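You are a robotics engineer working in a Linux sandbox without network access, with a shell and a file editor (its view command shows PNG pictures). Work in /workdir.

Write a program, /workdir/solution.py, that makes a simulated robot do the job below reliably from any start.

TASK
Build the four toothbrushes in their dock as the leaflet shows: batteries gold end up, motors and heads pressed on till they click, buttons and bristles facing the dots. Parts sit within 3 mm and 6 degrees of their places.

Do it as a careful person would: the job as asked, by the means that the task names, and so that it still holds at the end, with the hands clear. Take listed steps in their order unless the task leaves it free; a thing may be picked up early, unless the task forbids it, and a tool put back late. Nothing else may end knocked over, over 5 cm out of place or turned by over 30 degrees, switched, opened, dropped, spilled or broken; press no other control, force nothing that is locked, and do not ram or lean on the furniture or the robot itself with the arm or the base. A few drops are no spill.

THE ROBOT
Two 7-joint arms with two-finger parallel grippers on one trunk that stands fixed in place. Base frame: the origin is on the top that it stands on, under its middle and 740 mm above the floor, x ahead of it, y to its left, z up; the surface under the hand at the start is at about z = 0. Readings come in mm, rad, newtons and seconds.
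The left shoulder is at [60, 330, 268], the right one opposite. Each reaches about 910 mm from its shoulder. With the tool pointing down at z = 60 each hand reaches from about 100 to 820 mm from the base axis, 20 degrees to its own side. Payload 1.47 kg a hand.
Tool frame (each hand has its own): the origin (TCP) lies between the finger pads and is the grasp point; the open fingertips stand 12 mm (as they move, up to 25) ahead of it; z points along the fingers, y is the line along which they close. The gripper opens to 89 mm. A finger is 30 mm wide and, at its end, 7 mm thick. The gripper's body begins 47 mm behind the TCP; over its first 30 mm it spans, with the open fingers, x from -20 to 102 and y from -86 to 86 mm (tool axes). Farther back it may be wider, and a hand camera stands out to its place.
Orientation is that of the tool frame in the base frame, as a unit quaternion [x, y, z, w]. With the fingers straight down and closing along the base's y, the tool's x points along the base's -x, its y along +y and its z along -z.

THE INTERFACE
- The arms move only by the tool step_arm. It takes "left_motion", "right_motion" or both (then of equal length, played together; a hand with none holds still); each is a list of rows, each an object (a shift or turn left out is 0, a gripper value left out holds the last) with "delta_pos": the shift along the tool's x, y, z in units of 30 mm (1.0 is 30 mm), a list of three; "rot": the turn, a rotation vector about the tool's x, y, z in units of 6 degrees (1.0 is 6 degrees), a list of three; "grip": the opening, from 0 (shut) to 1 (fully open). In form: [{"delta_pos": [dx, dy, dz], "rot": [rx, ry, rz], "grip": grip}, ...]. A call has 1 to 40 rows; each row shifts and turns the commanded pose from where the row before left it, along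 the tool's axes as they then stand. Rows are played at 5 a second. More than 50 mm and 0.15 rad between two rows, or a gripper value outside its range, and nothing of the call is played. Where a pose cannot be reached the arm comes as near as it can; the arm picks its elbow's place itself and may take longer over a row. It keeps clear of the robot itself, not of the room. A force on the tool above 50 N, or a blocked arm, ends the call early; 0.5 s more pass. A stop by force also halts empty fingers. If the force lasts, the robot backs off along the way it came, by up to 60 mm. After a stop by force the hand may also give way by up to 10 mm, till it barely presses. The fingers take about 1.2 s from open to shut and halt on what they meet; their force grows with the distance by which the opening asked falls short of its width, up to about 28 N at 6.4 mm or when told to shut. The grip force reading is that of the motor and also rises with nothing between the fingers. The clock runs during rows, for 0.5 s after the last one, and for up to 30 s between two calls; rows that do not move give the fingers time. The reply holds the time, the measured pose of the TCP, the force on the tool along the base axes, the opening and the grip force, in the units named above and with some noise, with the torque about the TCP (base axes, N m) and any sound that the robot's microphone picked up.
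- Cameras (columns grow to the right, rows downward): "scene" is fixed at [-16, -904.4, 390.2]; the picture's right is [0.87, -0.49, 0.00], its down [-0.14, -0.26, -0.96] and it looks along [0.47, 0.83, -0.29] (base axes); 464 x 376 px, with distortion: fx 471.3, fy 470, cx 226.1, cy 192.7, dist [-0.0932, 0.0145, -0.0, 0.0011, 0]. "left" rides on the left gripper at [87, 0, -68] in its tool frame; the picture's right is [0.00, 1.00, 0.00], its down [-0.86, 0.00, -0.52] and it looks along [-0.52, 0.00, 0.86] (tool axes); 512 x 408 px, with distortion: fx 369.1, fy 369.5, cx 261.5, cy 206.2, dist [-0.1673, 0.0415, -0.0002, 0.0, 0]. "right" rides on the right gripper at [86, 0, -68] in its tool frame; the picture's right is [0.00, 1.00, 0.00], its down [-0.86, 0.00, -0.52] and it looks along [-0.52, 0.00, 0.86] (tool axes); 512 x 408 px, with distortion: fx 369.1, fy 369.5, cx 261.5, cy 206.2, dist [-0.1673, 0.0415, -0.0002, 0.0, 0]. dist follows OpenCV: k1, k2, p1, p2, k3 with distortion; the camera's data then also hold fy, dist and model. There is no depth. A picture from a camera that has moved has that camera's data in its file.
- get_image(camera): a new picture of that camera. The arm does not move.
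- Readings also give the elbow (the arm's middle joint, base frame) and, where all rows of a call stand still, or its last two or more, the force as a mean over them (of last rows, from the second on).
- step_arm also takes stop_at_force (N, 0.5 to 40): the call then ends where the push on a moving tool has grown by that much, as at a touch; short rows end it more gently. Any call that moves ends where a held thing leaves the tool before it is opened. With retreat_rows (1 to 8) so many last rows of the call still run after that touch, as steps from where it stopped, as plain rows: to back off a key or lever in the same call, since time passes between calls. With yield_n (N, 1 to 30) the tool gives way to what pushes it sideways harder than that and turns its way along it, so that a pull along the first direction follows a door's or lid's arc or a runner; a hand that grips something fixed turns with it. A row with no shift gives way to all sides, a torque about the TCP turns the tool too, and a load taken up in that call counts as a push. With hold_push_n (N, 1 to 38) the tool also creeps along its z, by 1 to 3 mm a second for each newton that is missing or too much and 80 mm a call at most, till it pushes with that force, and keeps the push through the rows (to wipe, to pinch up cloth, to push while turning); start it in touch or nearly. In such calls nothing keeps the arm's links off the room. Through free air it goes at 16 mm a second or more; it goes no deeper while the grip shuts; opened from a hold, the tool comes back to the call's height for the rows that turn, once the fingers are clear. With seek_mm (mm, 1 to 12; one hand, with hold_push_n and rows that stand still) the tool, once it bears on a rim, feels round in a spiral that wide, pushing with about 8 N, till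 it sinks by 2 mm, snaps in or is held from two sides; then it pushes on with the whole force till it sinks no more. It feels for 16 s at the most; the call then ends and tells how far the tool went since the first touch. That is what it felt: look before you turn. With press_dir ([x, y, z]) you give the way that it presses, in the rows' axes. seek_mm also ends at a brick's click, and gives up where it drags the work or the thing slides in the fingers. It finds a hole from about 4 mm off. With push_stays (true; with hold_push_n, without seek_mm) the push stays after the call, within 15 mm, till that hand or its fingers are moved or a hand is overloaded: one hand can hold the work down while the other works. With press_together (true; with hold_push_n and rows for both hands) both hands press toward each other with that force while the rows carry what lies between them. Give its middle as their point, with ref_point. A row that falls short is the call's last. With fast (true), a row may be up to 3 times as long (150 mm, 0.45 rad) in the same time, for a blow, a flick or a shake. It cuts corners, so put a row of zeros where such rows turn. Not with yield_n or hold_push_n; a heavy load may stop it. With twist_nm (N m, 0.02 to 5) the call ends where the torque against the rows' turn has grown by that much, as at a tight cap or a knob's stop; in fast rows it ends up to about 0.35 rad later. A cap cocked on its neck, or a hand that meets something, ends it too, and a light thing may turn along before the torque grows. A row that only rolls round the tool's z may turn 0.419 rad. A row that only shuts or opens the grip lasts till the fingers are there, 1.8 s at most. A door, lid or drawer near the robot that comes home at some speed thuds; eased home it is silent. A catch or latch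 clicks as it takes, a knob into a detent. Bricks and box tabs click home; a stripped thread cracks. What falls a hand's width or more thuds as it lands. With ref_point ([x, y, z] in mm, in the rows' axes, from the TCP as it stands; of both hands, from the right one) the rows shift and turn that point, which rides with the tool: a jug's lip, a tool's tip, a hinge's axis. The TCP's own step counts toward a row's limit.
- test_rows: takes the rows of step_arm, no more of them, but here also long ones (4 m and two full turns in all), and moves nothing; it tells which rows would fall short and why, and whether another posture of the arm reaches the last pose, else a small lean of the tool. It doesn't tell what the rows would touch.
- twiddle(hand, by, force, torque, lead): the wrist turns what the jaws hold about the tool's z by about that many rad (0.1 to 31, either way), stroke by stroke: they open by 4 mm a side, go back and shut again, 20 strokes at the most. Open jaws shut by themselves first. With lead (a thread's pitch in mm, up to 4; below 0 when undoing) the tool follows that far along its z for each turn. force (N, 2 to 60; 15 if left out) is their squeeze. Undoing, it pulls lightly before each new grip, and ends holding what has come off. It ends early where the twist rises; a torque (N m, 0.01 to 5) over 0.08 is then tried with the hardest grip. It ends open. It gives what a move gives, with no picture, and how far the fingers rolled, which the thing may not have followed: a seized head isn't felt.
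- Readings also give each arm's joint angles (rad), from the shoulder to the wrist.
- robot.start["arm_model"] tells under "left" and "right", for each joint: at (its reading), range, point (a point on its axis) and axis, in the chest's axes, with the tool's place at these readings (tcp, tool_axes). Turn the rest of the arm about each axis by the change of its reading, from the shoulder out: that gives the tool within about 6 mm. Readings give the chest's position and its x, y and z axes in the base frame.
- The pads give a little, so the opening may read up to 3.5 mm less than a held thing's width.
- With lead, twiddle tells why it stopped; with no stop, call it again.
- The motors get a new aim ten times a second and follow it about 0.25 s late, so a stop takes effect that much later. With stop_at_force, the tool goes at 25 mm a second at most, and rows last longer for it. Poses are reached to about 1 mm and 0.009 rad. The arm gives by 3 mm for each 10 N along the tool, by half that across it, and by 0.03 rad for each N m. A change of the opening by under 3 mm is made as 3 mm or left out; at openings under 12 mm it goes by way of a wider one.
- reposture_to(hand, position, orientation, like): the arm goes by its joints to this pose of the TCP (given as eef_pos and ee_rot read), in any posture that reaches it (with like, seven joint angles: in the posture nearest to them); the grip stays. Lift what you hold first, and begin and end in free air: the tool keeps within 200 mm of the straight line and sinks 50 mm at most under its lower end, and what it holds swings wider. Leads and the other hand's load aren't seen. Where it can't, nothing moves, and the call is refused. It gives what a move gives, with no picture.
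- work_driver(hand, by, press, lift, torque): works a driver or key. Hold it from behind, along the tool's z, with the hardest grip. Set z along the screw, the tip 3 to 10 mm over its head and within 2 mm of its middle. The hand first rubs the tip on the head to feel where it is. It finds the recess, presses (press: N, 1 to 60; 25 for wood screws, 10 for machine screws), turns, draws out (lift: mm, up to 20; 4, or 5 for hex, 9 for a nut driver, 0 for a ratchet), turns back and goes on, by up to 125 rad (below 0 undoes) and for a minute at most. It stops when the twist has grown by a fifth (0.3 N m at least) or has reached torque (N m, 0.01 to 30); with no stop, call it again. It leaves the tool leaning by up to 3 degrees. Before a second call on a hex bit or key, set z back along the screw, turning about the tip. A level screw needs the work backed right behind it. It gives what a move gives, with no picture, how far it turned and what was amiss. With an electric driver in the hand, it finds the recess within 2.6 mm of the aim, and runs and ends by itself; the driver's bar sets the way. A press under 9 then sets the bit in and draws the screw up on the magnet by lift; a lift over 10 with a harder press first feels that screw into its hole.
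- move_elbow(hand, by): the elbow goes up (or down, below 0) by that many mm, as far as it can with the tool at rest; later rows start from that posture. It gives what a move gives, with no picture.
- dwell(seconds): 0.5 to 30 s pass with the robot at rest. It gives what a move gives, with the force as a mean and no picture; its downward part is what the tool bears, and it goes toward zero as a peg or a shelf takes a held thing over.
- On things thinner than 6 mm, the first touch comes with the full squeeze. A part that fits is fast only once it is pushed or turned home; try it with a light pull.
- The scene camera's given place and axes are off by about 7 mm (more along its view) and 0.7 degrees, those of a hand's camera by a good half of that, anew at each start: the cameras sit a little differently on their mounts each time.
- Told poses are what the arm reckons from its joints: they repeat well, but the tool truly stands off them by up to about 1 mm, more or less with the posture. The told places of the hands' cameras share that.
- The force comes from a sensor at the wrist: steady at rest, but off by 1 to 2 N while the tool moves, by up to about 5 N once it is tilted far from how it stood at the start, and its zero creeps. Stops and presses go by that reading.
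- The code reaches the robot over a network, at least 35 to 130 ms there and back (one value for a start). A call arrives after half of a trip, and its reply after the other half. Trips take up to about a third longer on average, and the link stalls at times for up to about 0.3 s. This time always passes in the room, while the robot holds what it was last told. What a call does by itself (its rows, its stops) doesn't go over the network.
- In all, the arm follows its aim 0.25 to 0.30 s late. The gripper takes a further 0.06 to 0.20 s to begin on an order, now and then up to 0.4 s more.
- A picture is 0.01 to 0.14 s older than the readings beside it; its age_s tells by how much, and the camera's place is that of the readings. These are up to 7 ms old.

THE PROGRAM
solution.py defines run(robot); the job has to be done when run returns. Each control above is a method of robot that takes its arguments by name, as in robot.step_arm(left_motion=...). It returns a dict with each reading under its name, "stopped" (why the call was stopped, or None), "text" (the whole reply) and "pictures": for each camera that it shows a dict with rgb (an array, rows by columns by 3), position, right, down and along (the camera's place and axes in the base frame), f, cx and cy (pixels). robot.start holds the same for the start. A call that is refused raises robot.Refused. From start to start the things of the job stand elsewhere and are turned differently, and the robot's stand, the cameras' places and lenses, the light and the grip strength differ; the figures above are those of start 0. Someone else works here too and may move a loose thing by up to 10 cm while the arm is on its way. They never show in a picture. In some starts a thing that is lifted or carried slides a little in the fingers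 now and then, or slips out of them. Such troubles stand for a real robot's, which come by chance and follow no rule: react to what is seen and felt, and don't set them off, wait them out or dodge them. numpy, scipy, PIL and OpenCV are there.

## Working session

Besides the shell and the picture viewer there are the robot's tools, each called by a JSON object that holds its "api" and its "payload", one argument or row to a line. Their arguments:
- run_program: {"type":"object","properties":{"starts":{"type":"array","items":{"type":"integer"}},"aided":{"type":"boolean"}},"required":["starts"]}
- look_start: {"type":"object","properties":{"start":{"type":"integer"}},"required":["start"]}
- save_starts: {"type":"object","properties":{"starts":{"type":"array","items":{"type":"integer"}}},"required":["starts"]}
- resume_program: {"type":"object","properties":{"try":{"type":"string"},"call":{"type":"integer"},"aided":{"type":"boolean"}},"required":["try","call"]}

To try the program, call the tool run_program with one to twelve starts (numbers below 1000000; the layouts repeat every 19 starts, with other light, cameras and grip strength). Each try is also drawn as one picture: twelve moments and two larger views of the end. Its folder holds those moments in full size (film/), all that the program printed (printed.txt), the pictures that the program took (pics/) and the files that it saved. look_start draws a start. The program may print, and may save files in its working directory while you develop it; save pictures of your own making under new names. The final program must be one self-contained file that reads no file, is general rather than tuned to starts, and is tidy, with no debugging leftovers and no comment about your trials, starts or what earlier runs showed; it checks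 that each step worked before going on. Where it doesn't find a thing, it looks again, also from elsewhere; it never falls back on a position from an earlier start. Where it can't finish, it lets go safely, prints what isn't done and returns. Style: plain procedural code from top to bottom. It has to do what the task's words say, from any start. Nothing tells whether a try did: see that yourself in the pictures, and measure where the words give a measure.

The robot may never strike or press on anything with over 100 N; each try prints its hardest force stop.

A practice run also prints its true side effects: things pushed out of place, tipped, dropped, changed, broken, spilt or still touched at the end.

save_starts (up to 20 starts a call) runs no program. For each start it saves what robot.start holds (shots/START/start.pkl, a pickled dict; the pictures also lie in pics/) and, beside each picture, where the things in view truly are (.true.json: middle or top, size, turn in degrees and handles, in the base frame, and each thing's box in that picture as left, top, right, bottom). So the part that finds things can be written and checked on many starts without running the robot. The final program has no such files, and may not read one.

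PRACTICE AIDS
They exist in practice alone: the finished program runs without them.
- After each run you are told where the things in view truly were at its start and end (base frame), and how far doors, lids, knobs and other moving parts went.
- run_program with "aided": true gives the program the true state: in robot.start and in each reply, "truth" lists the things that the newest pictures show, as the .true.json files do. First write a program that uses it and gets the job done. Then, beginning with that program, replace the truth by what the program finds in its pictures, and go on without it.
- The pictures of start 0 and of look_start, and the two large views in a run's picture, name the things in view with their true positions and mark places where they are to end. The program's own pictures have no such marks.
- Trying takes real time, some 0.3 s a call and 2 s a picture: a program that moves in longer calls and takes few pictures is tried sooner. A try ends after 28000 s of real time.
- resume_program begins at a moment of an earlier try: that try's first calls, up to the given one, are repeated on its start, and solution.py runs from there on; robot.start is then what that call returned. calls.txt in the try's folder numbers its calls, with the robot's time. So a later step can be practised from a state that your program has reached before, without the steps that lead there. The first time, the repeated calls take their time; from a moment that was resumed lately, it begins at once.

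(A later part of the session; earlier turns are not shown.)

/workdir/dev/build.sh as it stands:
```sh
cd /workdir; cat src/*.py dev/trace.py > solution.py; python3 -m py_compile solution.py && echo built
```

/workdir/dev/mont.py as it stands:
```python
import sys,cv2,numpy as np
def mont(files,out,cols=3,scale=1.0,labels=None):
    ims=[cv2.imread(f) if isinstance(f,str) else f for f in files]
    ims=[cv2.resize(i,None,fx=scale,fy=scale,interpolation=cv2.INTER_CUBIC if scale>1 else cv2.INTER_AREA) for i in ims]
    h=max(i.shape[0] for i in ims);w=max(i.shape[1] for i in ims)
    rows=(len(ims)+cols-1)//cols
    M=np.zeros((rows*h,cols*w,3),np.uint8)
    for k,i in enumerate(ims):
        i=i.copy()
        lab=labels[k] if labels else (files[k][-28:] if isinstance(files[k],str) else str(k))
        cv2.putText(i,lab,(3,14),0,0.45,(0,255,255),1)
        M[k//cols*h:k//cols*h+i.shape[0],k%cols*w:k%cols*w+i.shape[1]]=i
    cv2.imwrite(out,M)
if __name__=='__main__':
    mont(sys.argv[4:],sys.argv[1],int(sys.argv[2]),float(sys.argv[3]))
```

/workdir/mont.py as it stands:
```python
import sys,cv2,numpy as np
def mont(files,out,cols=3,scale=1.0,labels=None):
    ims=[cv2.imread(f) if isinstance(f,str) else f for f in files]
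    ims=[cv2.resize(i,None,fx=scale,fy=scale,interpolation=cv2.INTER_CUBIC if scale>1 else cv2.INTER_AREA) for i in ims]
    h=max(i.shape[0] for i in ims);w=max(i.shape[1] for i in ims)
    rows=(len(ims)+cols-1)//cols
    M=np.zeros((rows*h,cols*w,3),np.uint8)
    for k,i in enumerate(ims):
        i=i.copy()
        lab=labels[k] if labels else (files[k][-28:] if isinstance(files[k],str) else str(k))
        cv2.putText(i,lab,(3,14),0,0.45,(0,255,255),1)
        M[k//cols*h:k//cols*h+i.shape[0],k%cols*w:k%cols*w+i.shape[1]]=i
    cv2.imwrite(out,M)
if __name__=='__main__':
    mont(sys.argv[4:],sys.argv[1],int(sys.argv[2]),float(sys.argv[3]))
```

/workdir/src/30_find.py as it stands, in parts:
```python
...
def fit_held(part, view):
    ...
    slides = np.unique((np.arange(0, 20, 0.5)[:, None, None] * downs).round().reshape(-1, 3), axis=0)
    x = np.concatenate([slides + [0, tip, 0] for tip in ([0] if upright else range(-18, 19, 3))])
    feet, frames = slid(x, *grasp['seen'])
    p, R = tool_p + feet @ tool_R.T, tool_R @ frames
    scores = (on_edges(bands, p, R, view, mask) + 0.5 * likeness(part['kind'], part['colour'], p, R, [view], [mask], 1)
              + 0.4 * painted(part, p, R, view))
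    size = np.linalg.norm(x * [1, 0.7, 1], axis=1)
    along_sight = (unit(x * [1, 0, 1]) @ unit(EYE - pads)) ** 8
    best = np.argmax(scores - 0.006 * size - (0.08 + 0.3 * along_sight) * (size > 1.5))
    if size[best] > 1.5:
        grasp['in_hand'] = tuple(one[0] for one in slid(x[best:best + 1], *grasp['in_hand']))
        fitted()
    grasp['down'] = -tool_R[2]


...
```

```bash
cd /workdir && cat dev/s11.py dev/h2.py dev/h1.py; ls runs
```

```text
exec(open('/workdir/dev/h2.py').read())
import re,inspect as I
src=open('src/30_find.py').read();a=src.index('def fit_held');b=src.index('def fit_dock')
exec(src[a:b].replace("    if size[best] > 1.5:","    S['dbg']=(x[best],scores[best],scores[size<=1.5].max())\n    if size[best] > 1.5:"))
HALF={'handle':39,'battery':25,'motor':37,'ring':4.5,'head':38};n_all=0
for r in sorted(glob.glob('runs/02[01]_*')+glob.glob('runs/02[4-9]_*')+glob.glob('runs/03*')):
    if sys.argv[1:] and not any(a in r for a in sys.argv[1:]):continue
    for l in open(r+'/log.txt'):
        m=re.match(r'\[\d+\|(\d+)\] +fit_held',l)
        if not m:continue
        v=get(r[5:],int(m[1]));q=S['held'];g=q['grasp'];g.setdefault('down',-g['R'][2]);f0,t0=g['in_hand']
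        T=[x for x in v['truth'] or [] if 'centre' in x and q['kind'] in x['name'] and (q['colour'] in x['name'] or q['kind']=='battery')]
        def err():
            h=heldpose(v);c=h['p']+h['R']@[2*(q['kind']=='head'),0,HALF[q['kind']]]
            if not T:return np.zeros(3),0
            t=min(T,key=lambda t:np.linalg.norm(t['centre']-c));e=(t['centre']-c)@v['tool'][1]
            return (e,t['tilt']-tilt_of(h)) if np.linalg.norm(e)<35 else (np.zeros(3),0)
        e0=err();fit_held(q,v);e1=err();n_all+=1
        if (g['in_hand'][0]!=f0).any() or np.linalg.norm(e1[0][::2])>3 or abs(e1[1])>3.5:
            print(r[5:8],r.split('start')[1],m[1],q['kind'],'lean %.0f'%lean_to_stand((0,t0)),S['dbg'][0].astype(int),'%.2f>%.2f'%S['dbg'][1:],'err',e0[0][::2].round(1),round(e0[1]),'->',e1[0][::2].round(1),round(e1[1]),flush=True)
print(n_all)
exec(open('/workdir/dev/h1.py').read())
def get(run,n):
    """restores S as it was at picture n of a run and gives the view"""
    d=pickle.load(open(f'/workdir/runs/{run}/{n:03d}.pkl','rb'));S.update(d['S']);l=S['last']=d['last'];h=d['hand']
    v=make_view(d['pic'],h,(np.array(l[h+'_eef_pos']),Rotation.from_quat(l[h+'_ee_rot']).as_matrix()),l[h+'_opening']);v['truth']=d.get('truth');v['n']=n;v['call']=d['call']
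    return v
def heldpose(v):
    q=S['held'];f,t=q['grasp']['in_hand'];return {**q,'p':v['tool'][0]+v['tool'][1]@f,'R':v['tool'][1]@t}
def gam(im,g=0.7):return (255*(im/255.)**g).astype(np.uint8)
import glob,sys,pickle,time
for f in sorted(glob.glob('/workdir/src/[1-8]*.py')):exec(compile(open(f).read(),f,'exec'))
np.set_printoptions(precision=2,suppress=True,linewidth=170)
sys.path.insert(0,'/workdir/dev')
from mont import mont
TR=pickle.load(open('/workdir/dev/truth.pkl','rb'))
def dockof(s):
    hd=[t for t in TR[s%19] if t['name']=='pink brush head'][0]['centre'];return np.array([hd[0]-30,hd[1]+190,48.])
def load(f):
    d=pickle.load(open(f,'rb'));l=d['last'];h=d['hand']
    v=make_view(d['pic'],h,(np.array(l[h+'_eef_pos']),Rotation.from_quat(l[h+'_ee_rot']).as_matrix()),l[h+'_opening']);v['f']=f;v['truth']=d.get('truth')
    return v
def bgr(v): return (v['rgb'][:,:,::-1]*255).astype(np.uint8).copy()
def draw(im,v,part,col=(0,255,0),k=1):
    for b in SHAPES[part['kind']]:
        pts=outline(b,part['p'][None],part['R'][None],v['p'],12)[0][0]
        for u in project(v,pts):cv2.circle(im,(int((u[0]+.5)*k),int((u[1]+.5)*k)),0 if k==1 else 1,col,-1)
def setup(s):
    FIX=pickle.load(open('/workdir/dev/fix.pkl','rb'))
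    S.update(mount=FIX[s],white={},dock=(dockof(s),np.eye(3)),board=(dockof(s)+[32,0,-36],np.eye(3)),cloths=[],decoys=[],held=None,parts=[])
    V=[load(f) for f in sorted(glob.glob(f'/workdir/runs/00[78]_start{s}/*_[ds]*.pkl'))]
    for h in('left','right'):balance(h,[v for v in V if v['hand']==h])
    return V
002_start1
003_start0
004_start0
005_start0
006_start1
006_start5
007_start19
007_start20
007_start21
007_start22
007_start23
007_start24
007_start25
007_start26
007_start27
007_start28
008_start29
008_start30
008_start31
008_start32
008_start33
008_start34
008_start35
008_start36
008_start37
009_start0
010_start0
011_start0
012_start0
013_start0
014_start38
014_start40
014_start41
014_start42
014_start45
014_start49
014_start50
014_start51
015_start38
016_start40
016_start41
016_start42
016_start45
016_start49
016_start50
017_start41
018_start41
019_start41
020_start65
021_start58
021_start61
021_start62
021_start63
021_start67
021_start71
021_start73
021_start75
022_start0
023_start0
```

```bash
cd /workdir && export OMP_NUM_THREADS=1 OPENBLAS_NUM_THREADS=1 && python3 - <<'E'
s=open('src/30_find.py').read()
s=s.replace("best = np.argmax(scores - 0.006 * size - (0.08 + 0.3 * along_sight) * (size > 1.5))","best = np.argmax(scores - 0.006 * size - (0.08 + 0.3 * along_sight) * (size > 1.5) - 0.1 * (x[:, 1] != 0))")
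open('src/30_find.py','w').write(s)
E
(timeout 550 python3 dev/s11.py start58 start67 start75 start65 > /tmp/a.txt 2>&1 &  timeout 550 python3 dev/s11.py start61 start62 start63 start71 start73 > /tmp/b.txt 2>&1; wait); cat /tmp/a.txt /tmp/b.txt
```

```text
020 65 42 handle lean 0 [0 0 2] 1.71>1.49 err [2.  1.2] 2 -> [ 2.  -0.8] 2
020 65 130 motor lean 59 [  0 -12   5] 1.67>1.19 err [-1.2  2.9] 11 -> [ 0.4 -1.8] -1
020 65 131 motor lean 59 [0 0 0] 1.46>1.46 err [ 1.9 -5.2] 10 -> [ 1.9 -5.2] 10
020 65 132 motor lean 59 [0 0 0] 1.48>1.48 err [ 2.4 -5.3] 11 -> [ 2.4 -5.3] 11
021 58 72 handle lean 47 [0 0 0] 1.26>1.26 err [ 1.8 -1.9] 5 -> [ 1.8 -1.9] 5
021 58 73 handle lean 47 [0 0 0] 1.28>1.28 err [ 2.2 -2.5] 5 -> [ 2.2 -2.5] 5
021 58 74 handle lean 47 [0 0 0] 1.26>1.26 err [ 2.3 -2.8] 5 -> [ 2.3 -2.8] 5
021 58 75 handle lean 47 [0 0 0] 1.29>1.29 err [ 2.4 -2.6] 5 -> [ 2.4 -2.6] 5
021 58 76 handle lean 47 [0 0 0] 1.24>1.24 err [ 1.9 -2.1] 5 -> [ 1.9 -2.1] 5
021 58 77 handle lean 47 [0 0 0] 1.26>1.26 err [ 2.3 -2.6] 5 -> [ 2.3 -2.6] 5
021 58 78 handle lean 47 [0 0 0] 1.19>1.19 err [ 1.9 -2.4] 5 -> [ 1.9 -2.4] 5
021 58 79 handle lean 47 [0 0 0] 1.23>1.23 err [ 2.  -2.4] 5 -> [ 2.  -2.4] 5
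021 58 91 battery lean 0 [0 0 2] 1.44>1.33 err [1.5 1.1] 0 -> [ 1.5 -0.9] 0
021 58 165 motor lean 44 [1 0 2] 1.45>1.27 err [0. 0.] 0 -> [0. 0.] 0
021 58 177 ring lean 35 [0 0 1] 1.43>1.43 err [ 1.2 -0.1] -6 -> [ 1.2 -0.1] -6
021 67 35 handle lean 40 [0 0 0] 1.49>1.49 err [ 0.8 -0.2] 4 -> [ 0.8 -0.2] 4
021 67 36 handle lean 40 [0 0 0] 1.40>1.40 err [ 1.6 -0.4] 4 -> [ 1.6 -0.4] 4
021 67 37 handle lean 40 [0 0 0] 1.37>1.37 err [ 1.5 -0.3] 4 -> [ 1.5 -0.3] 4
021 67 38 handle lean 40 [0 0 0] 1.43>1.43 err [ 1.4 -0.5] 4 -> [ 1.4 -0.5] 4
021 67 39 handle lean 40 [0 0 0] 1.37>1.37 err [ 1.6 -0.8] 4 -> [ 1.6 -0.8] 4
021 67 40 handle lean 40 [0 0 0] 1.36>1.36 err [ 1.1 -0.3] 4 -> [ 1.1 -0.3] 4
021 67 41 handle lean 40 [0 0 0] 1.39>1.39 err [ 1.1 -0.3] 4 -> [ 1.1 -0.3] 4
021 67 42 handle lean 40 [0 0 0] 1.31>1.31 err [ 1.  -0.3] 4 -> [ 1.  -0.3] 4
021 67 170 ring lean 0 [0 0 1] 1.61>1.61 err [-0.5 -0.4] 180 -> [-0.5 -0.4] 180
021 67 171 ring lean 0 [0 0 1] 1.57>1.57 err [-0.8 -0.7] 180 -> [-0.8 -0.7] 180
021 75 29 handle lean 0 [0 0 2] 1.64>1.46 err [0.8 0. ] 0 -> [ 0.8 -2. ] 0
021 75 107 battery lean 90 [  0 -12   0] 1.57>1.32 err [-2.4 -0.4] 0 -> [-0.2 -2. ] 0
021 75 112 battery lean 90 [0 9 0] 1.45>0.84 err [2.3 0.2] 0 -> [ 0.7 -1. ] 0
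021 75 165 motor lean 44 [1 0 3] 1.18>0.98 err [1.6 1.3] 1 -> [ 0.6 -1.7] 1
187
021 62 28 handle lean 0 [0 0 4] 1.59>1.45 err [1. 3.] 0 -> [ 1. -1.] 0
021 62 42 handle lean 45 [0 0 1] 1.73>1.73 err [ 0.6 -0.5] 179 -> [ 0.6 -0.5] 179
021 62 43 handle lean 45 [0 0 0] 1.67>1.67 err [ 0.9 -0.6] 180 -> [ 0.9 -0.6] 180
021 62 44 handle lean 45 [1 0 1] 1.56>1.56 err [ 1.2 -1. ] 179 -> [ 1.2 -1. ] 179
021 62 188 motor lean 89 [  0 -18   0] 1.51>1.24 err [-2.  -0.7] 0 -> [-1.1 -0.7] 0
021 63 105 battery lean 105 [1 0 2] 1.44>1.14 err [3.3 0.5] 0 -> [ 2.3 -1.5] 0
021 63 120 battery lean 106 [0 0 1] 1.52>1.52 err [ 2.9 -0.8] -1 -> [ 2.9 -0.8] -1
021 63 145 battery lean 105 [0 0 0] 1.51>1.51 err [ 3.4 -1.5] 0 -> [ 3.4 -1.5] 0
021 63 155 battery lean 105 [0 0 0] 1.46>1.46 err [ 3.3 -1.8] 0 -> [ 3.3 -1.8] 0
021 63 160 battery lean 105 [0 0 0] 1.43>1.43 err [ 3.4 -1. ] 0 -> [ 3.4 -1. ] 0
021 63 180 battery lean 106 [0 0 0] 1.44>1.44 err [ 2.8 -2. ] -1 -> [ 2.8 -2. ] -1
021 63 286 ring lean 15 [0 0 0] 1.53>1.53 err [-0.5 -0.6] 5 -> [-0.5 -0.6] 5
021 63 287 ring lean 15 [0 0 0] 1.52>1.52 err [-0.3 -0.2] 5 -> [-0.3 -0.2] 5
021 63 293 ring lean 0 [0 0 1] 1.52>1.52 err [-0.5 -0.5] 180 -> [-0.5 -0.5] 180
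021 63 294 ring lean 0 [0 0 0] 1.52>1.52 err [-0.5 -0.5] 180 -> [-0.5 -0.5] 180
021 71 29 handle lean 0 [0 0 2] 1.49>1.23 err [1.7 0.4] 0 -> [ 1.7 -1.6] 0
021 71 45 handle lean 0 [0 0 2] 1.55>1.44 err [1.4 0.7] 0 -> [ 1.4 -1.3] 0
021 71 174 motor lean 44 [1 0 3] 1.47>1.14 err [1.5 0.6] 1 -> [ 0.5 -2.4] 1
021 71 186 ring lean 0 [0 0 2] 1.47>1.29 err [1.6 0.2] 1 -> [ 1.6 -1.8] 1
021 71 200 ring lean 4 [-1  0  1] 1.08>1.08 err [ 0.2 -1.2] 4 -> [ 0.2 -1.2] 4
021 71 201 ring lean 4 [0 0 0] 1.16>1.16 err [ 0.1 -1.6] 4 -> [ 0.1 -1.6] 4
021 73 121 motor lean 59 [2 0 1] 1.52>1.43 err [ 1.  -0.6] 3 -> [-1.  -1.6] 3
021 73 122 motor lean 59 [0 0 0] 1.53>1.53 err [-0.6 -2. ] 4 -> [-0.6 -2. ] 4
021 73 155 ring lean 0 [0 0 2] 1.42>1.32 err [ 0.6 -0.2] 0 -> [ 0.6 -2.2] 0
021 73 173 ring lean 0 [0 0 1] 1.33>1.33 err [-0.1 -0.2] 180 -> [-0.1 -0.2] 180
021 73 174 ring lean 0 [0 0 1] 1.23>1.23 err [ 0.7 -0.3] 180 -> [ 0.7 -0.3] 180
289
```

```bash
cd /workdir && bash dev/build.sh && (python3 -m pyflakes solution.py 2>&1 | head)
```

```text
built
python3.13: No module named pyflakes
```

{"api": "run_program", "payload": {
  "starts": [81,94,86,82],
  "aided": true
}}

```text
start 81: the program ran to its end; ended at 2652 s after 1778 calls; force stops 0; side effects: none; picture: runs/024_start81/film.png
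truly, at the start (base frame, mm): blue brush handle middle [336.0, 349.0, 51.0], turned -144.0 degrees; toothbrush battery middle [191.0, -66.0, 37.0], turned -88.0 degrees; pink brush handle middle [412.0, 28.0, 51.0], turned 6.0 degrees; toothbrush battery middle [203.0, 226.0, 37.0], turned -171.0 degrees; green name ring middle [273.0, -350.0, 17.0], turned 96.0 degrees; orange brush handle middle [508.0, 307.0, 12.0], turned -107.0 degrees; toothbrush battery middle [263.0, 250.0, 37.0], turned 114.0 degrees; purple name ring middle [148.0, -106.0, 10.0], turned -92.0 degrees; teal brush handle middle [326.0, 432.0, 51.0], turned -26.0 degrees; toothbrush battery middle [267.0, 396.0, 37.0], turned -90.0 degrees; red name ring middle [184.0, -148.0, 17.0], turned -18.0 degrees; blue brush motor middle [444.0, -53.0, 24.0], turned 169.0 degrees; blue brush head middle [310.0, -294.0, 50.0], turned -90.0 degrees; pink brush motor middle [353.0, -287.0, 24.0], turned -166.0 degrees; pink brush head middle [310.0, -170.0, 50.0], turned -90.0 degrees; orange brush motor middle [391.0, -133.0, 24.0], turned 104.0 degrees
truly, at the end (base frame, mm): blue brush handle middle [279.0, 110.0, 59.0], turned -147.0 degrees; toothbrush battery middle [280.0, -9.0, 87.0], turned -85.0 degrees; pink brush handle middle [280.0, 51.0, 59.0], turned 6.0 degrees; green name ring middle [280.0, 50.0, 149.0], turned 82.0 degrees; orange brush handle middle [280.0, -9.0, 59.0], turned -80.0 degrees; purple name ring middle [280.0, -10.0, 149.0], turned 92.0 degrees; teal brush handle middle [280.0, -70.0, 59.0], turned -41.0 degrees; toothbrush battery middle [279.0, -69.0, 87.0], turned -82.0 degrees; red name ring middle [280.0, -70.0, 149.0], turned -19.0 degrees; blue brush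 motor middle [279.0, 110.0, 135.0], turned -89.0 degrees; blue brush head middle [310.0, -294.0, 50.0], turned -90.0 degrees; pink brush motor middle [280.0, 51.0, 135.0], turned -89.0 degrees; pink brush head middle [278.0, 50.0, 192.0], turned -91.0 degrees; orange brush motor middle [280.0, -9.0, 135.0], turned -88.0 degrees; orange brush head middle [278.0, -9.0, 192.0], turned -90.0 degrees; teal brush motor middle [280.0, -70.0, 135.0], turned -90.0 degrees
Setback: the teal handle slipped out of the fingers
Setback: there is no way to grip the yellow ring
Setback: the right arm was stopped on its way
Setback: the right arm was stopped on its way
Setback: the right arm was stopped on its way
Setback: there is no way to grip the yellow ring
Setback: there is no way to grip the yellow ring
Setback: the right arm was stopped on its way
Setback: the right arm was stopped on its way
Not done: yellow ring of brush 1, blue head of brush 1

start 94: the program ran to its end; ended at 2513 s after 1553 calls; force stops 0; side effects: none; picture: runs/024_start94/film.png
truly, at the start (base frame, mm): blue brush handle middle [297.0, 353.0, 51.0], turned -24.0 degrees; toothbrush battery middle [247.0, 216.0, 37.0], turned -32.0 degrees; yellow name ring middle [259.0, -390.0, 17.0], turned -118.0 degrees; pink brush handle middle [377.0, 44.0, 51.0], turned -73.0 degrees; orange brush handle middle [388.0, 492.0, 12.0], turned 176.0 degrees; purple name ring middle [258.0, -222.0, 17.0], turned -94.0 degrees; teal brush handle middle [409.0, 250.0, 51.0], turned 104.0 degrees; toothbrush battery middle [267.0, 396.0, 37.0], turned -90.0 degrees; blue brush motor middle [495.0, -213.0, 13.0], turned 15.0 degrees; blue brush head middle [310.0, -294.0, 50.0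], turned -90.0 degrees; pink brush motor middle [456.0, -360.0, 24.0], turned 168.0 degrees; pink brush head middle [310.0, -170.0, 50.0], turned -90.0 degrees; orange brush motor middle [469.0, -158.0, 24.0], turned 150.0 degrees; orange brush head middle [310.0, -356.0, 50.0], turned -90.0 degrees; teal brush motor middle [357.0, -389.0, 24.0], turned 178.0 degrees; teal brush head middle [310.0, -232.0, 50.0], turned -90.0 degrees
truly, at the end (base frame, mm): blue brush handle middle [280.0, 110.0, 59.0], turned -26.0 degrees; yellow name ring middle [280.0, 110.0, 149.0], turned -119.0 degrees; pink brush handle middle [280.0, 50.0, 59.0], turned -74.0 degrees; orange brush handle middle [279.0, -9.0, 59.0], turned 80.0 degrees; toothbrush battery middle [126.0, 257.0, 7.0], turned 88.0 degrees; purple name ring middle [258.0, -222.0, 17.0], turned -94.0 degrees; teal brush handle middle [281.0, -70.0, 59.0], turned 103.0 degrees; red name ring middle [280.0, -70.0, 149.0], turned 136.0 degrees; blue brush motor middle [280.0, 110.0, 135.0], turned -90.0 degrees; blue brush head middle [277.0, 110.0, 192.0], turned -90.0 degrees; pink brush motor middle [280.0, 50.0, 135.0], turned -90.0 degrees; pink brush head middle [310.0, -170.0, 50.0], turned -90.0 degrees; orange brush motor middle [469.0, -158.0, 24.0], turned 150.0 degrees; orange brush head middle [310.0, -356.0, 50.0], turned -90.0 degrees; teal brush motor middle [281.0, -70.0, 135.0], turned -89.0 degrees; teal brush head middle [278.0, -70.0, 192.0], turned -90.0 degrees
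Setback: there is no way to grip the gold battery
Setback: there is no way to grip the gold battery
Setback: there is no way to grip the gold battery
Setback: there is no way to grip the gold battery
Setback: there is no way to grip the gold battery
Setback: there is no way to grip the gold battery
Setback: there is no way to grip the gold battery
Setback: the green ring was not found
Setback: the green ring was not found
Setback: the green ring was not found
Setback: the right arm was stopped on its way
Setback: the green ring was not found
Setback: the green ring was not found
Setback: the green ring was not found
Not done: green ring of brush 2, pink head of brush 2, gold battery of brush 3, orange motor of brush 3, purple ring of brush 3, orange head of brush 3

start 86: the program ran to its end; ended at 3285 s after 1901 calls; force stops 0; side effects: none; picture: runs/024_start86/film.png
truly, at the start (base frame, mm): blue brush handle middle [458.0, 249.0, 51.0], turned 89.0 degrees; toothbrush battery middle [254.0, 94.0, 37.0], turned 150.0 degrees; yellow name ring middle [227.0, -412.0, 17.0], turned 170.0 degrees; pink brush handle middle [501.0, 86.0, 35.0], turned 40.0 degrees; toothbrush battery middle [266.0, 132.0, 37.0], turned -139.0 degrees; green name ring middle [131.0, -395.0, 5.0], turned 50.0 degrees; orange brush handle middle [289.0, 191.0, 51.0], turned 135.0 degrees; toothbrush battery middle [190.0, 98.0, 37.0], turned -74.0 degrees; teal brush handle middle [330.0, 327.0, 51.0], turned -169.0 degrees; toothbrush battery middle [184.0, 136.0, 37.0], turned -64.0 degrees; red name ring middle [220.0, -527.0, 5.0], turned 112.0 degrees; blue brush motor middle [466.0, -182.0, 25.0], turned -53.0 degrees; blue brush head middle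 [310.0, -394.0, 50.0], turned -90.0 degrees; pink brush motor middle [367.0, -422.0, 25.0], turned -90.0 degrees; pink brush head middle [310.0, -270.0, 50.0], turned -90.0 degrees; orange brush motor middle [407.0, -226.0, 25.0], turned 140.0 degrees
truly, at the end (base frame, mm): blue brush handle middle [280.0, 10.0, 59.0], turned 91.0 degrees; yellow name ring middle [280.0, 10.0, 149.0], turned 88.0 degrees; pink brush handle middle [280.0, -50.0, 59.0], turned 31.0 degrees; green name ring middle [131.0, -395.0, 5.0], turned 50.0 degrees; orange brush handle middle [280.0, -110.0, 59.0], turned 135.0 degrees; purple name ring middle [280.0, -110.0, 149.0], turned -1.0 degrees; teal brush handle middle [280.0, -170.0, 59.0], turned -170.0 degrees; red name ring middle [280.0, -170.0, 149.0], turned 21.0 degrees; blue brush motor middle [280.0, 10.0, 135.0], turned -90.0 degrees; blue brush head middle [278.0, 10.0, 192.0], turned -90.0 degrees; pink brush motor middle [280.0, -50.0, 135.0], turned -89.0 degrees; pink brush head middle [310.0, -270.0, 50.0], turned -90.0 degrees; orange brush motor middle [280.0, -110.0, 135.0], turned -89.0 degrees; orange brush head middle [278.0, -110.0, 192.0], turned -90.0 degrees; teal brush motor middle [280.0, -170.0, 135.0], turned -89.0 degrees; teal brush head middle [277.0, -170.0, 192.0], turned -90.0 degrees
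Setback: the blue motor slipped out of the fingers
Setback: the blue motor is not yet clicked on facing its dot
Setback: the blue motor is not yet clicked on facing its dot
Setback: the blue motor is not yet clicked on facing its dot
Setback: there is no way to grip the green ring
Setback: there is no way to grip the green ring
Setback: there is no way to grip the green ring
Setback: there is no way to grip the green ring
Setback: there is no way to grip the green ring
Setback: there is no way to grip the green ring
Setback: there is no way to grip the green ring
Not done: green ring of brush 2, pink head of brush 2

start 82: the program ran to its end; ended at 1949 s after 1353 calls; force stops 0; side effects: none; picture: runs/024_start82/film.png
truly, at the start (base frame, mm): blue brush handle middle [449.0, 267.0, 51.0], turned 80.0 degrees; toothbrush battery middle [178.0, 221.0, 7.0], turned -91.0 degrees; yellow name ring middle [305.0, -325.0, 17.0], turned 123.0 degrees; pink brush handle middle [442.0, 53.0, 51.0], turned -111.0 degrees; toothbrush battery middle [292.0, 230.0, 37.0], turned -96.0 degrees; green name ring middle [322.0, -392.0, 17.0], turned -101.0 degrees; orange brush handle middle [347.0, 396.0, 51.0], turned -142.0 degrees; toothbrush battery middle [317.0, 334.0, 37.0], turned -90.0 degrees; purple name ring middle [142.0, -168.0, 5.0], turned -67.0 degrees; teal brush handle middle [516.0, 355.0, 51.0], turned 107.0 degrees; toothbrush battery middle [305.0, 367.0, 37.0], turned -24.0 degrees; red name ring middle [184.0, -106.0, 5.0], turned 44.0 degrees; blue brush motor middle [460.0, -63.0, 25.0], turned -161.0 degrees; blue brush head middle [360.0, -294.0, 50.0], turned -90.0 degrees; pink brush motor middle [407.0,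 -246.0, 25.0], turned 174.0 degrees; pink brush head middle [360.0, -170.0, 50.0], turned -90.0 degrees
truly, at the end (base frame, mm): blue brush handle middle [330.0, 110.0, 59.0], turned 78.0 degrees; toothbrush battery middle [330.0, -10.0, 87.0], turned 34.0 degrees; yellow name ring middle [331.0, 109.0, 149.0], turned 122.0 degrees; pink brush handle middle [330.0, 50.0, 59.0], turned -110.0 degrees; toothbrush battery middle [330.0, -70.0, 87.0], turned -101.0 degrees; green name ring middle [330.0, 50.0, 149.0], turned -100.0 degrees; orange brush handle middle [331.0, -10.0, 59.0], turned -145.0 degrees; purple name ring middle [330.0, -10.0, 149.0], turned -82.0 degrees; teal brush handle middle [330.0, -70.0, 59.0], turned 109.0 degrees; toothbrush battery middle [331.0, 50.0, 87.0], turned -32.0 degrees; red name ring middle [330.0, -70.0, 149.0], turned 44.0 degrees; blue brush motor middle [330.0, 110.0, 135.0], turned -90.0 degrees; blue brush head middle [328.0, 110.0, 192.0], turned -90.0 degrees; pink brush motor middle [330.0, 50.0, 135.0], turned -90.0 degrees; pink brush head middle [328.0, 50.0, 192.0], turned -90.0 degrees; orange brush motor middle [331.0, -10.0, 135.0], turned -91.0 degrees
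All four toothbrushes are built.
```

```bash
cd /workdir; grep -nE "OFF|OPENING|TROUBLE|END|CRASH|REFUSED|TEST|robot" runs/024_start81/log.txt | cut -c1-260 | head -70
```

```text
89:[315|57]     OPENING 24.8 -> 0.0 15.9
90:[315|57]   TROUBLE insert the teal handle slipped out of the fingers
91:[315|57]  TROUBLE install the teal handle slipped out of the fingers
97:[326|59]  is_seated teal handle -> False  T[ 57.7 488.2  -8. ] tilt 0 yaw -58.0 OFF
198:[643|111]   REFUSED reposture_to it found no way there; nothing moved [0.18, 0.3, -0.04, 2.17, -1.94, -0.82, 0.96] [0.59, 0.21, -0.02, 2.19, -1.61, -0.22, 0.26] [442.4, -59.6, 170.3] [454.64, 70.9, 171.75]
199:[649|111]   REFUSED reposture_to it found no way there; nothing moved [0.52, 0.23, 0.06, 2.13, -1.85, -0.21, 0.5] [1.0, 0.13, -0.01, 2.22, -1.28, 0.38, -0.43] [454.4, 71.3, 171.8] [387.7, 135.24, 185.35]
340:[1165|169]   TROUBLE pick there is no way to grip the yellow ring
341:[1165|169]  TROUBLE install there is no way to grip the yellow ring
351:[1196|173]   REFUSED reposture_to it found no way there; nothing moved [0.91, -0.64, -0.45, 2.61, 1.87, -0.42, -0.19] [1.0, -0.49, -0.3, 2.49, 1.14, 0.04, -0.73] [472.3, -286.5, 287.6] [477.83, -58.55, 379.11]
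352:[1202|173]   REFUSED reposture_to it found no way there; nothing moved [1.84, -0.73, -0.85, 2.25, 1.85, -0.49, -1.68] [1.08, -0.34, -0.15, 2.38, 0.43, 0.52, -1.28] [477.8, -60.0, 378.5] [338.18, 80.9, 319.08]
353:[1208|173]   REFUSED reposture_to it found no way there; nothing moved [3.06, -1.3, -0.98, 1.92, 1.65, -1.46, -3.06] [1.15, -0.19, 0.0, 2.26, -0.29, 0.99, -1.84] [336.3, 80.0, 318.7] [277.31, 49.55, 237.78]
401:[1351|192]   REFUSED reposture_to it found no way there; nothing moved [1.47, -0.79, -0.3, 2.3, -0.08, 1.96, -0.23] [2.3, -1.03, -0.44, 2.48, -0.12, 2.11, 0.54] [144.8, -188.2, 344.5] [66.2, -237.62, 310.0]
403:[1368|192]   TROUBLE pick the right arm was stopped on its way
404:[1368|192]  TROUBLE install the right arm was stopped on its way
409:[1387|194]   REFUSED reposture_to it found no way there; nothing moved [1.48, -0.79, -0.31, 2.3, -0.08, 1.96, -0.23] [2.29, -1.03, -0.44, 2.48, -0.12, 2.11, 0.54] [144.5, -188.0, 344.2] [66.22, -237.81, 310.0]
410:[1405|194]   REFUSED reposture_to it found no way there; nothing moved [1.48, -0.79, -0.31, 2.29, -0.08, 1.96, -0.23] [2.29, -1.03, -0.44, 2.48, -0.12, 2.11, 0.54] [145.0, -188.0, 344.6] [66.22, -237.81, 310.0]
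411:[1420|194]   REFUSED reposture_to it found no way there; nothing moved [-2.99, 0.7, -2.35, 2.28, 0.08, 2.39, 2.68] [-2.21, 0.45, -2.07, 2.3, 0.05, 2.36, 2.36] [72.9, -229.8, 345.5] [-10.82, -243.02, 319.79]
412:[1427|194]     stop [22.4, -163.1, 365.1] [-2.6, -0.9, 3.5] stopped (right hand): the arm was blocked (arm near the robot's body); the commanded pose is now the measured one []
413:[1427|194]   TROUBLE pick the right arm was stopped on its way
414:[1427|194]  TROUBLE install the right arm was stopped on its way
419:[1428|194]   TROUBLE inspect the right arm was stopped on its way
420:[1428|194]  TROUBLE install the right arm was stopped on its way
425:[1446|196]   REFUSED reposture_to it found no way there; nothing moved [1.47, -0.8, -0.3, 2.3, -0.08, 1.96, -0.22] [2.29, -1.03, -0.44, 2.48, -0.12, 2.11, 0.54] [144.9, -188.2, 344.3] [66.33, -237.77, 310.0]
426:[1464|196]   REFUSED reposture_to it found no way there; nothing moved [1.48, -0.79, -0.3, 2.29, -0.08, 1.96, -0.22] [2.29, -1.03, -0.44, 2.48, -0.12, 2.11, 0.54] [145.0, -187.8, 344.6] [66.33, -237.77, 310.0]
427:[1479|196]   REFUSED reposture_to it found no way there; nothing moved [-3.0, 0.7, -2.35, 2.28, 0.08, 2.38, 2.67] [-2.22, 0.45, -2.07, 2.3, 0.05, 2.36, 2.35] [73.5, -229.5, 345.1] [-10.96, -242.74, 319.31]
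428:[1501|196]   TROUBLE pick there is no way to grip the yellow ring
429:[1501|196]  TROUBLE install there is no way to grip the yellow ring
435:[1553|198]   TROUBLE pick there is no way to grip the yellow ring
436:[1553|198]  TROUBLE install there is no way to grip the yellow ring
443:[1594|200]   TROUBLE pick the right arm was stopped on its way
444:[1594|200]  TROUBLE install the right arm was stopped on its way
448:[1595|200]     stop [133.8, -228.1, 355.7] [-0.1, 0.6, 0.1] stopped (right hand): the arm was blocked (arm near the robot's body); the commanded pose is now the measured one []
449:[1595|200]   TROUBLE inspect the right arm was stopped on its way
450:[1595|200]  TROUBLE install the right arm was stopped on its way
521:[1766|227] END real 1414 cpu 196 sim 2652
```

View /workdir/runs/024_start81/film.png

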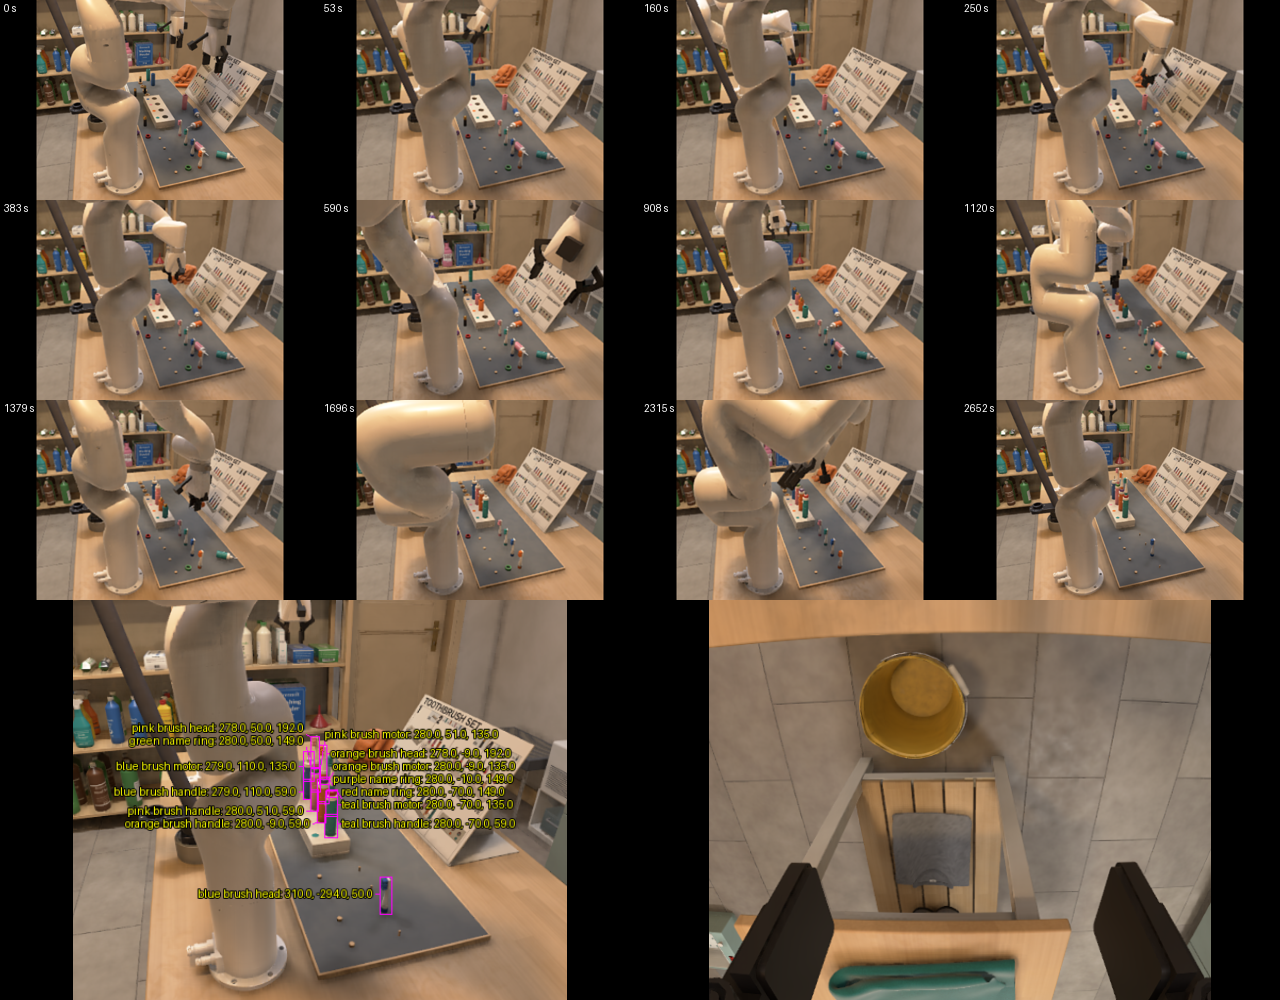

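```bash
cd /workdir && sed -n 334,341p runs/024_start81/log.txt | cut -c1-220; sed -n 396,403p runs/024_start81/log.txt | cut -c1-220; echo; grep -nE "OFF|OPENING|TROUBLE (pick|inspect)|END|CRASH|REFUSED|TEST|robot|find_parts|refine gold|refine green" runs/024_start94/log.txt | cut -c1-230 | head -70
```

```text
[1103|166]      sound [281.9, -68.1, 151.8] [-1.7, -1.5, 17.7] None ['heard: snap']
[1103|166]   press_home teal motor -> None True [281.9 -68.1 151.8] [-1.7, -1.5, 17.7]
[1107|167]   button_bearing teal motor view -> -179.84  T?
[1108|167] > install yellow ring
[1108|167]  > inspect yellow ring
[1121|169]   refine yellow ring (view,view) -> None score 0.55 mid [  66.  -240.8    4.5] tilt 0 head 0 T[ 0.  -0.2  0.5] tilt 0 yaw 119.0
[1165|169]   TROUBLE pick there is no way to grip the yellow ring
[1165|169]  TROUBLE install there is no way to grip the yellow ring
[1324|190]   seated red ring [-0.   0.3 -1.3] 0.95 1.0
[1324|190]  is_seated red ring -> True  T[-0.   0.3  0.5] tilt 0 yaw -19.0
[1324|190] > install yellow ring
[1324|190]  > inspect yellow ring
[1334|192]   refine yellow ring (view,view) -> None score 0.56 mid [  66.2 -241.     4.5] tilt 0 head 0 T[-0.2 -0.   0.5] tilt 0 yaw 119.0
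[1351|192]   REFUSED reposture_to it found no way there; nothing moved [1.47, -0.79, -0.3, 2.3, -0.08, 1.96, -0.23] [2.3, -1.03, -0.44, 2.48, -0.12, 2.11, 0.54] [144.8, -188.2, 344.5] [66.2, -237.62, 310.0]
[1368|192]     stop [138.0, -199.2, 406.8] [-0.5, 1.0, 0.3] stopped (right hand): the arm was blocked; the commanded pose is now the measured one []
[1368|192]   TROUBLE pick the right arm was stopped on its way

4:[87|23]  find_parts (view,view,view,view) (blue handle,gold battery,blue motor,yellow ring) -> None ha:59 ba:33 mo:38 ri:62 he:37 ha:61 ba:47 mo:54 ri:62 he:38 ha:56 ba:41 mo:63 ri:67 he:28 ha:55 ba:44 mo:56 ri:60 he:32
88:[303|56]   refine gold battery (view,view,view) -> None score 0.36 mid [266.7 395.1  36.2] tilt 0 head 0 T[0.3 0.9 0. ] tilt 0 yaw -90.0
89:[309|57]   refine gold battery (view) 1 -> None score 0.36 mid [266.5 395.2  36.2] tilt 0 head 0 T[0.5 0.8 0. ] tilt 0 yaw -90.0
105:[344|63]   refine gold battery (view,view,view) -> None score 0.43 mid [247.2 215.1  36.3] tilt 0 head 0 T[-0.2  0.9 -0. ] tilt 0 yaw -32.0
106:[350|64]   refine gold battery (view) 1 -> None score 0.43 mid [247.6 215.1  36.3] tilt 0 head 0 T[-0.6  0.9 -0. ] tilt 0 yaw -32.0
122:[391|70]   refine gold battery (view,view,view) -> None score 0.44 mid [125.  256.    6.8] tilt 91 head 178 T[1.7 1.  0.2] tilt 90 yaw 88.0
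123:[406|70]   TROUBLE pick there is no way to grip the gold battery
128:[423|73]   refine gold battery (view,view,view) -> None score 0.45 mid [127.  205.7   7.2] tilt 90 head -179 T[ 1.7  1.3 -0.2] tilt 90 yaw -89.0
129:[433|74]   refine gold battery (view) 1 -> None score 0.45 mid [126.9 205.7   7.1] tilt 90 head -179 T[ 1.9  1.3 -0.1] tilt 90 yaw -89.0
137:[458|78]   refine gold battery (view,view,view) -> None score 0.54 mid [391.7 158.4  18.9] tilt 90 head -90 T[0.3 2.4 0.1] tilt 90 yaw 0.0
138:[466|79]   refine gold battery (view) 1 -> None score 0.54 mid [391.9 158.1  18.8] tilt 90 head -90 T[0.1 2.6 0.2] tilt 90 yaw 0.0
155:[509|85]   refine gold battery (view,view,view) -> None score 0.45 mid [124.8 256.1   6.9] tilt 90 head 178 T[2.  0.9 0.1] tilt 90 yaw 88.0
156:[518|85]   REFUSED reposture_to it found no way there; nothing moved [1.1, -0.86, -0.6, 2.46, 0.09, 2.04, -2.34] [1.51, -1.29, -0.61, 2.52, -0.08, 1.99, 1.3] [142.0, 255.9, 310.0] [131.77, 255.85, 310.0]
157:[528|85]   TROUBLE pick there is no way to grip the gold battery
163:[544|88]   refine gold battery (view,view,view) -> None score 0.45 mid [124.9 256.    7. ] tilt 91 head 178 T[ 1.9  1.  -0. ] tilt 90 yaw 88.0
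164:[558|88]   TROUBLE pick there is no way to grip the gold battery
170:[574|91]   refine gold battery (view,view,view) -> None score 0.44 mid [124.9 255.9   6.9] tilt 91 head 178 T[1.9 1.1 0.1] tilt 90 yaw 88.0
171:[588|91]   TROUBLE pick there is no way to grip the gold battery
177:[604|94]   refine gold battery (view,view,view) -> None score 0.44 mid [124.9 256.    7. ] tilt 90 head 178 T[ 1.9  1.  -0. ] tilt 90 yaw 88.0
178:[618|94]   TROUBLE pick there is no way to grip the gold battery
184:[634|97]   refine gold battery (view,view,view) -> None score 0.43 mid [125.  256.1   6.5] tilt 91 head 178 T[1.7 0.8 0.5] tilt 90 yaw 88.0
185:[649|97]   TROUBLE pick there is no way to grip the gold battery
191:[665|100]   refine gold battery (view,view,view) -> None score 0.44 mid [125.  256.1   7.2] tilt 91 head 178 T[ 1.7  0.9 -0.2] tilt 90 yaw 88.0
192:[679|100]   TROUBLE pick there is no way to grip the gold battery
325:[1145|160]   TROUBLE inspect the green ring was not found
347:[1250|172]   TROUBLE inspect the green ring was not found
352:[1290|177]   TROUBLE inspect the green ring was not found
357:[1311|180]   refine green ring (view,view) -> None score 0.65 mid [  80.6 -257.6    4.5] tilt 0 head 0 T[0.4 1.6 0.5] tilt 0 yaw 146.0
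358:[1323|180]     stop [204.5, -215.7, 282.0] [0.7, 0.2, -0.3] stopped (right hand): the arm was blocked (arm near the robot's body); the commanded pose is now the measured one []
359:[1323|180]   TROUBLE pick the right arm was stopped on its way
364:[1367|185]   TROUBLE inspect the green ring was not found
369:[1407|190]   TROUBLE inspect the green ring was not found
374:[1447|195]   TROUBLE inspect the green ring was not found
423:[1552|213] END real 1256 cpu 161 sim 2513
```

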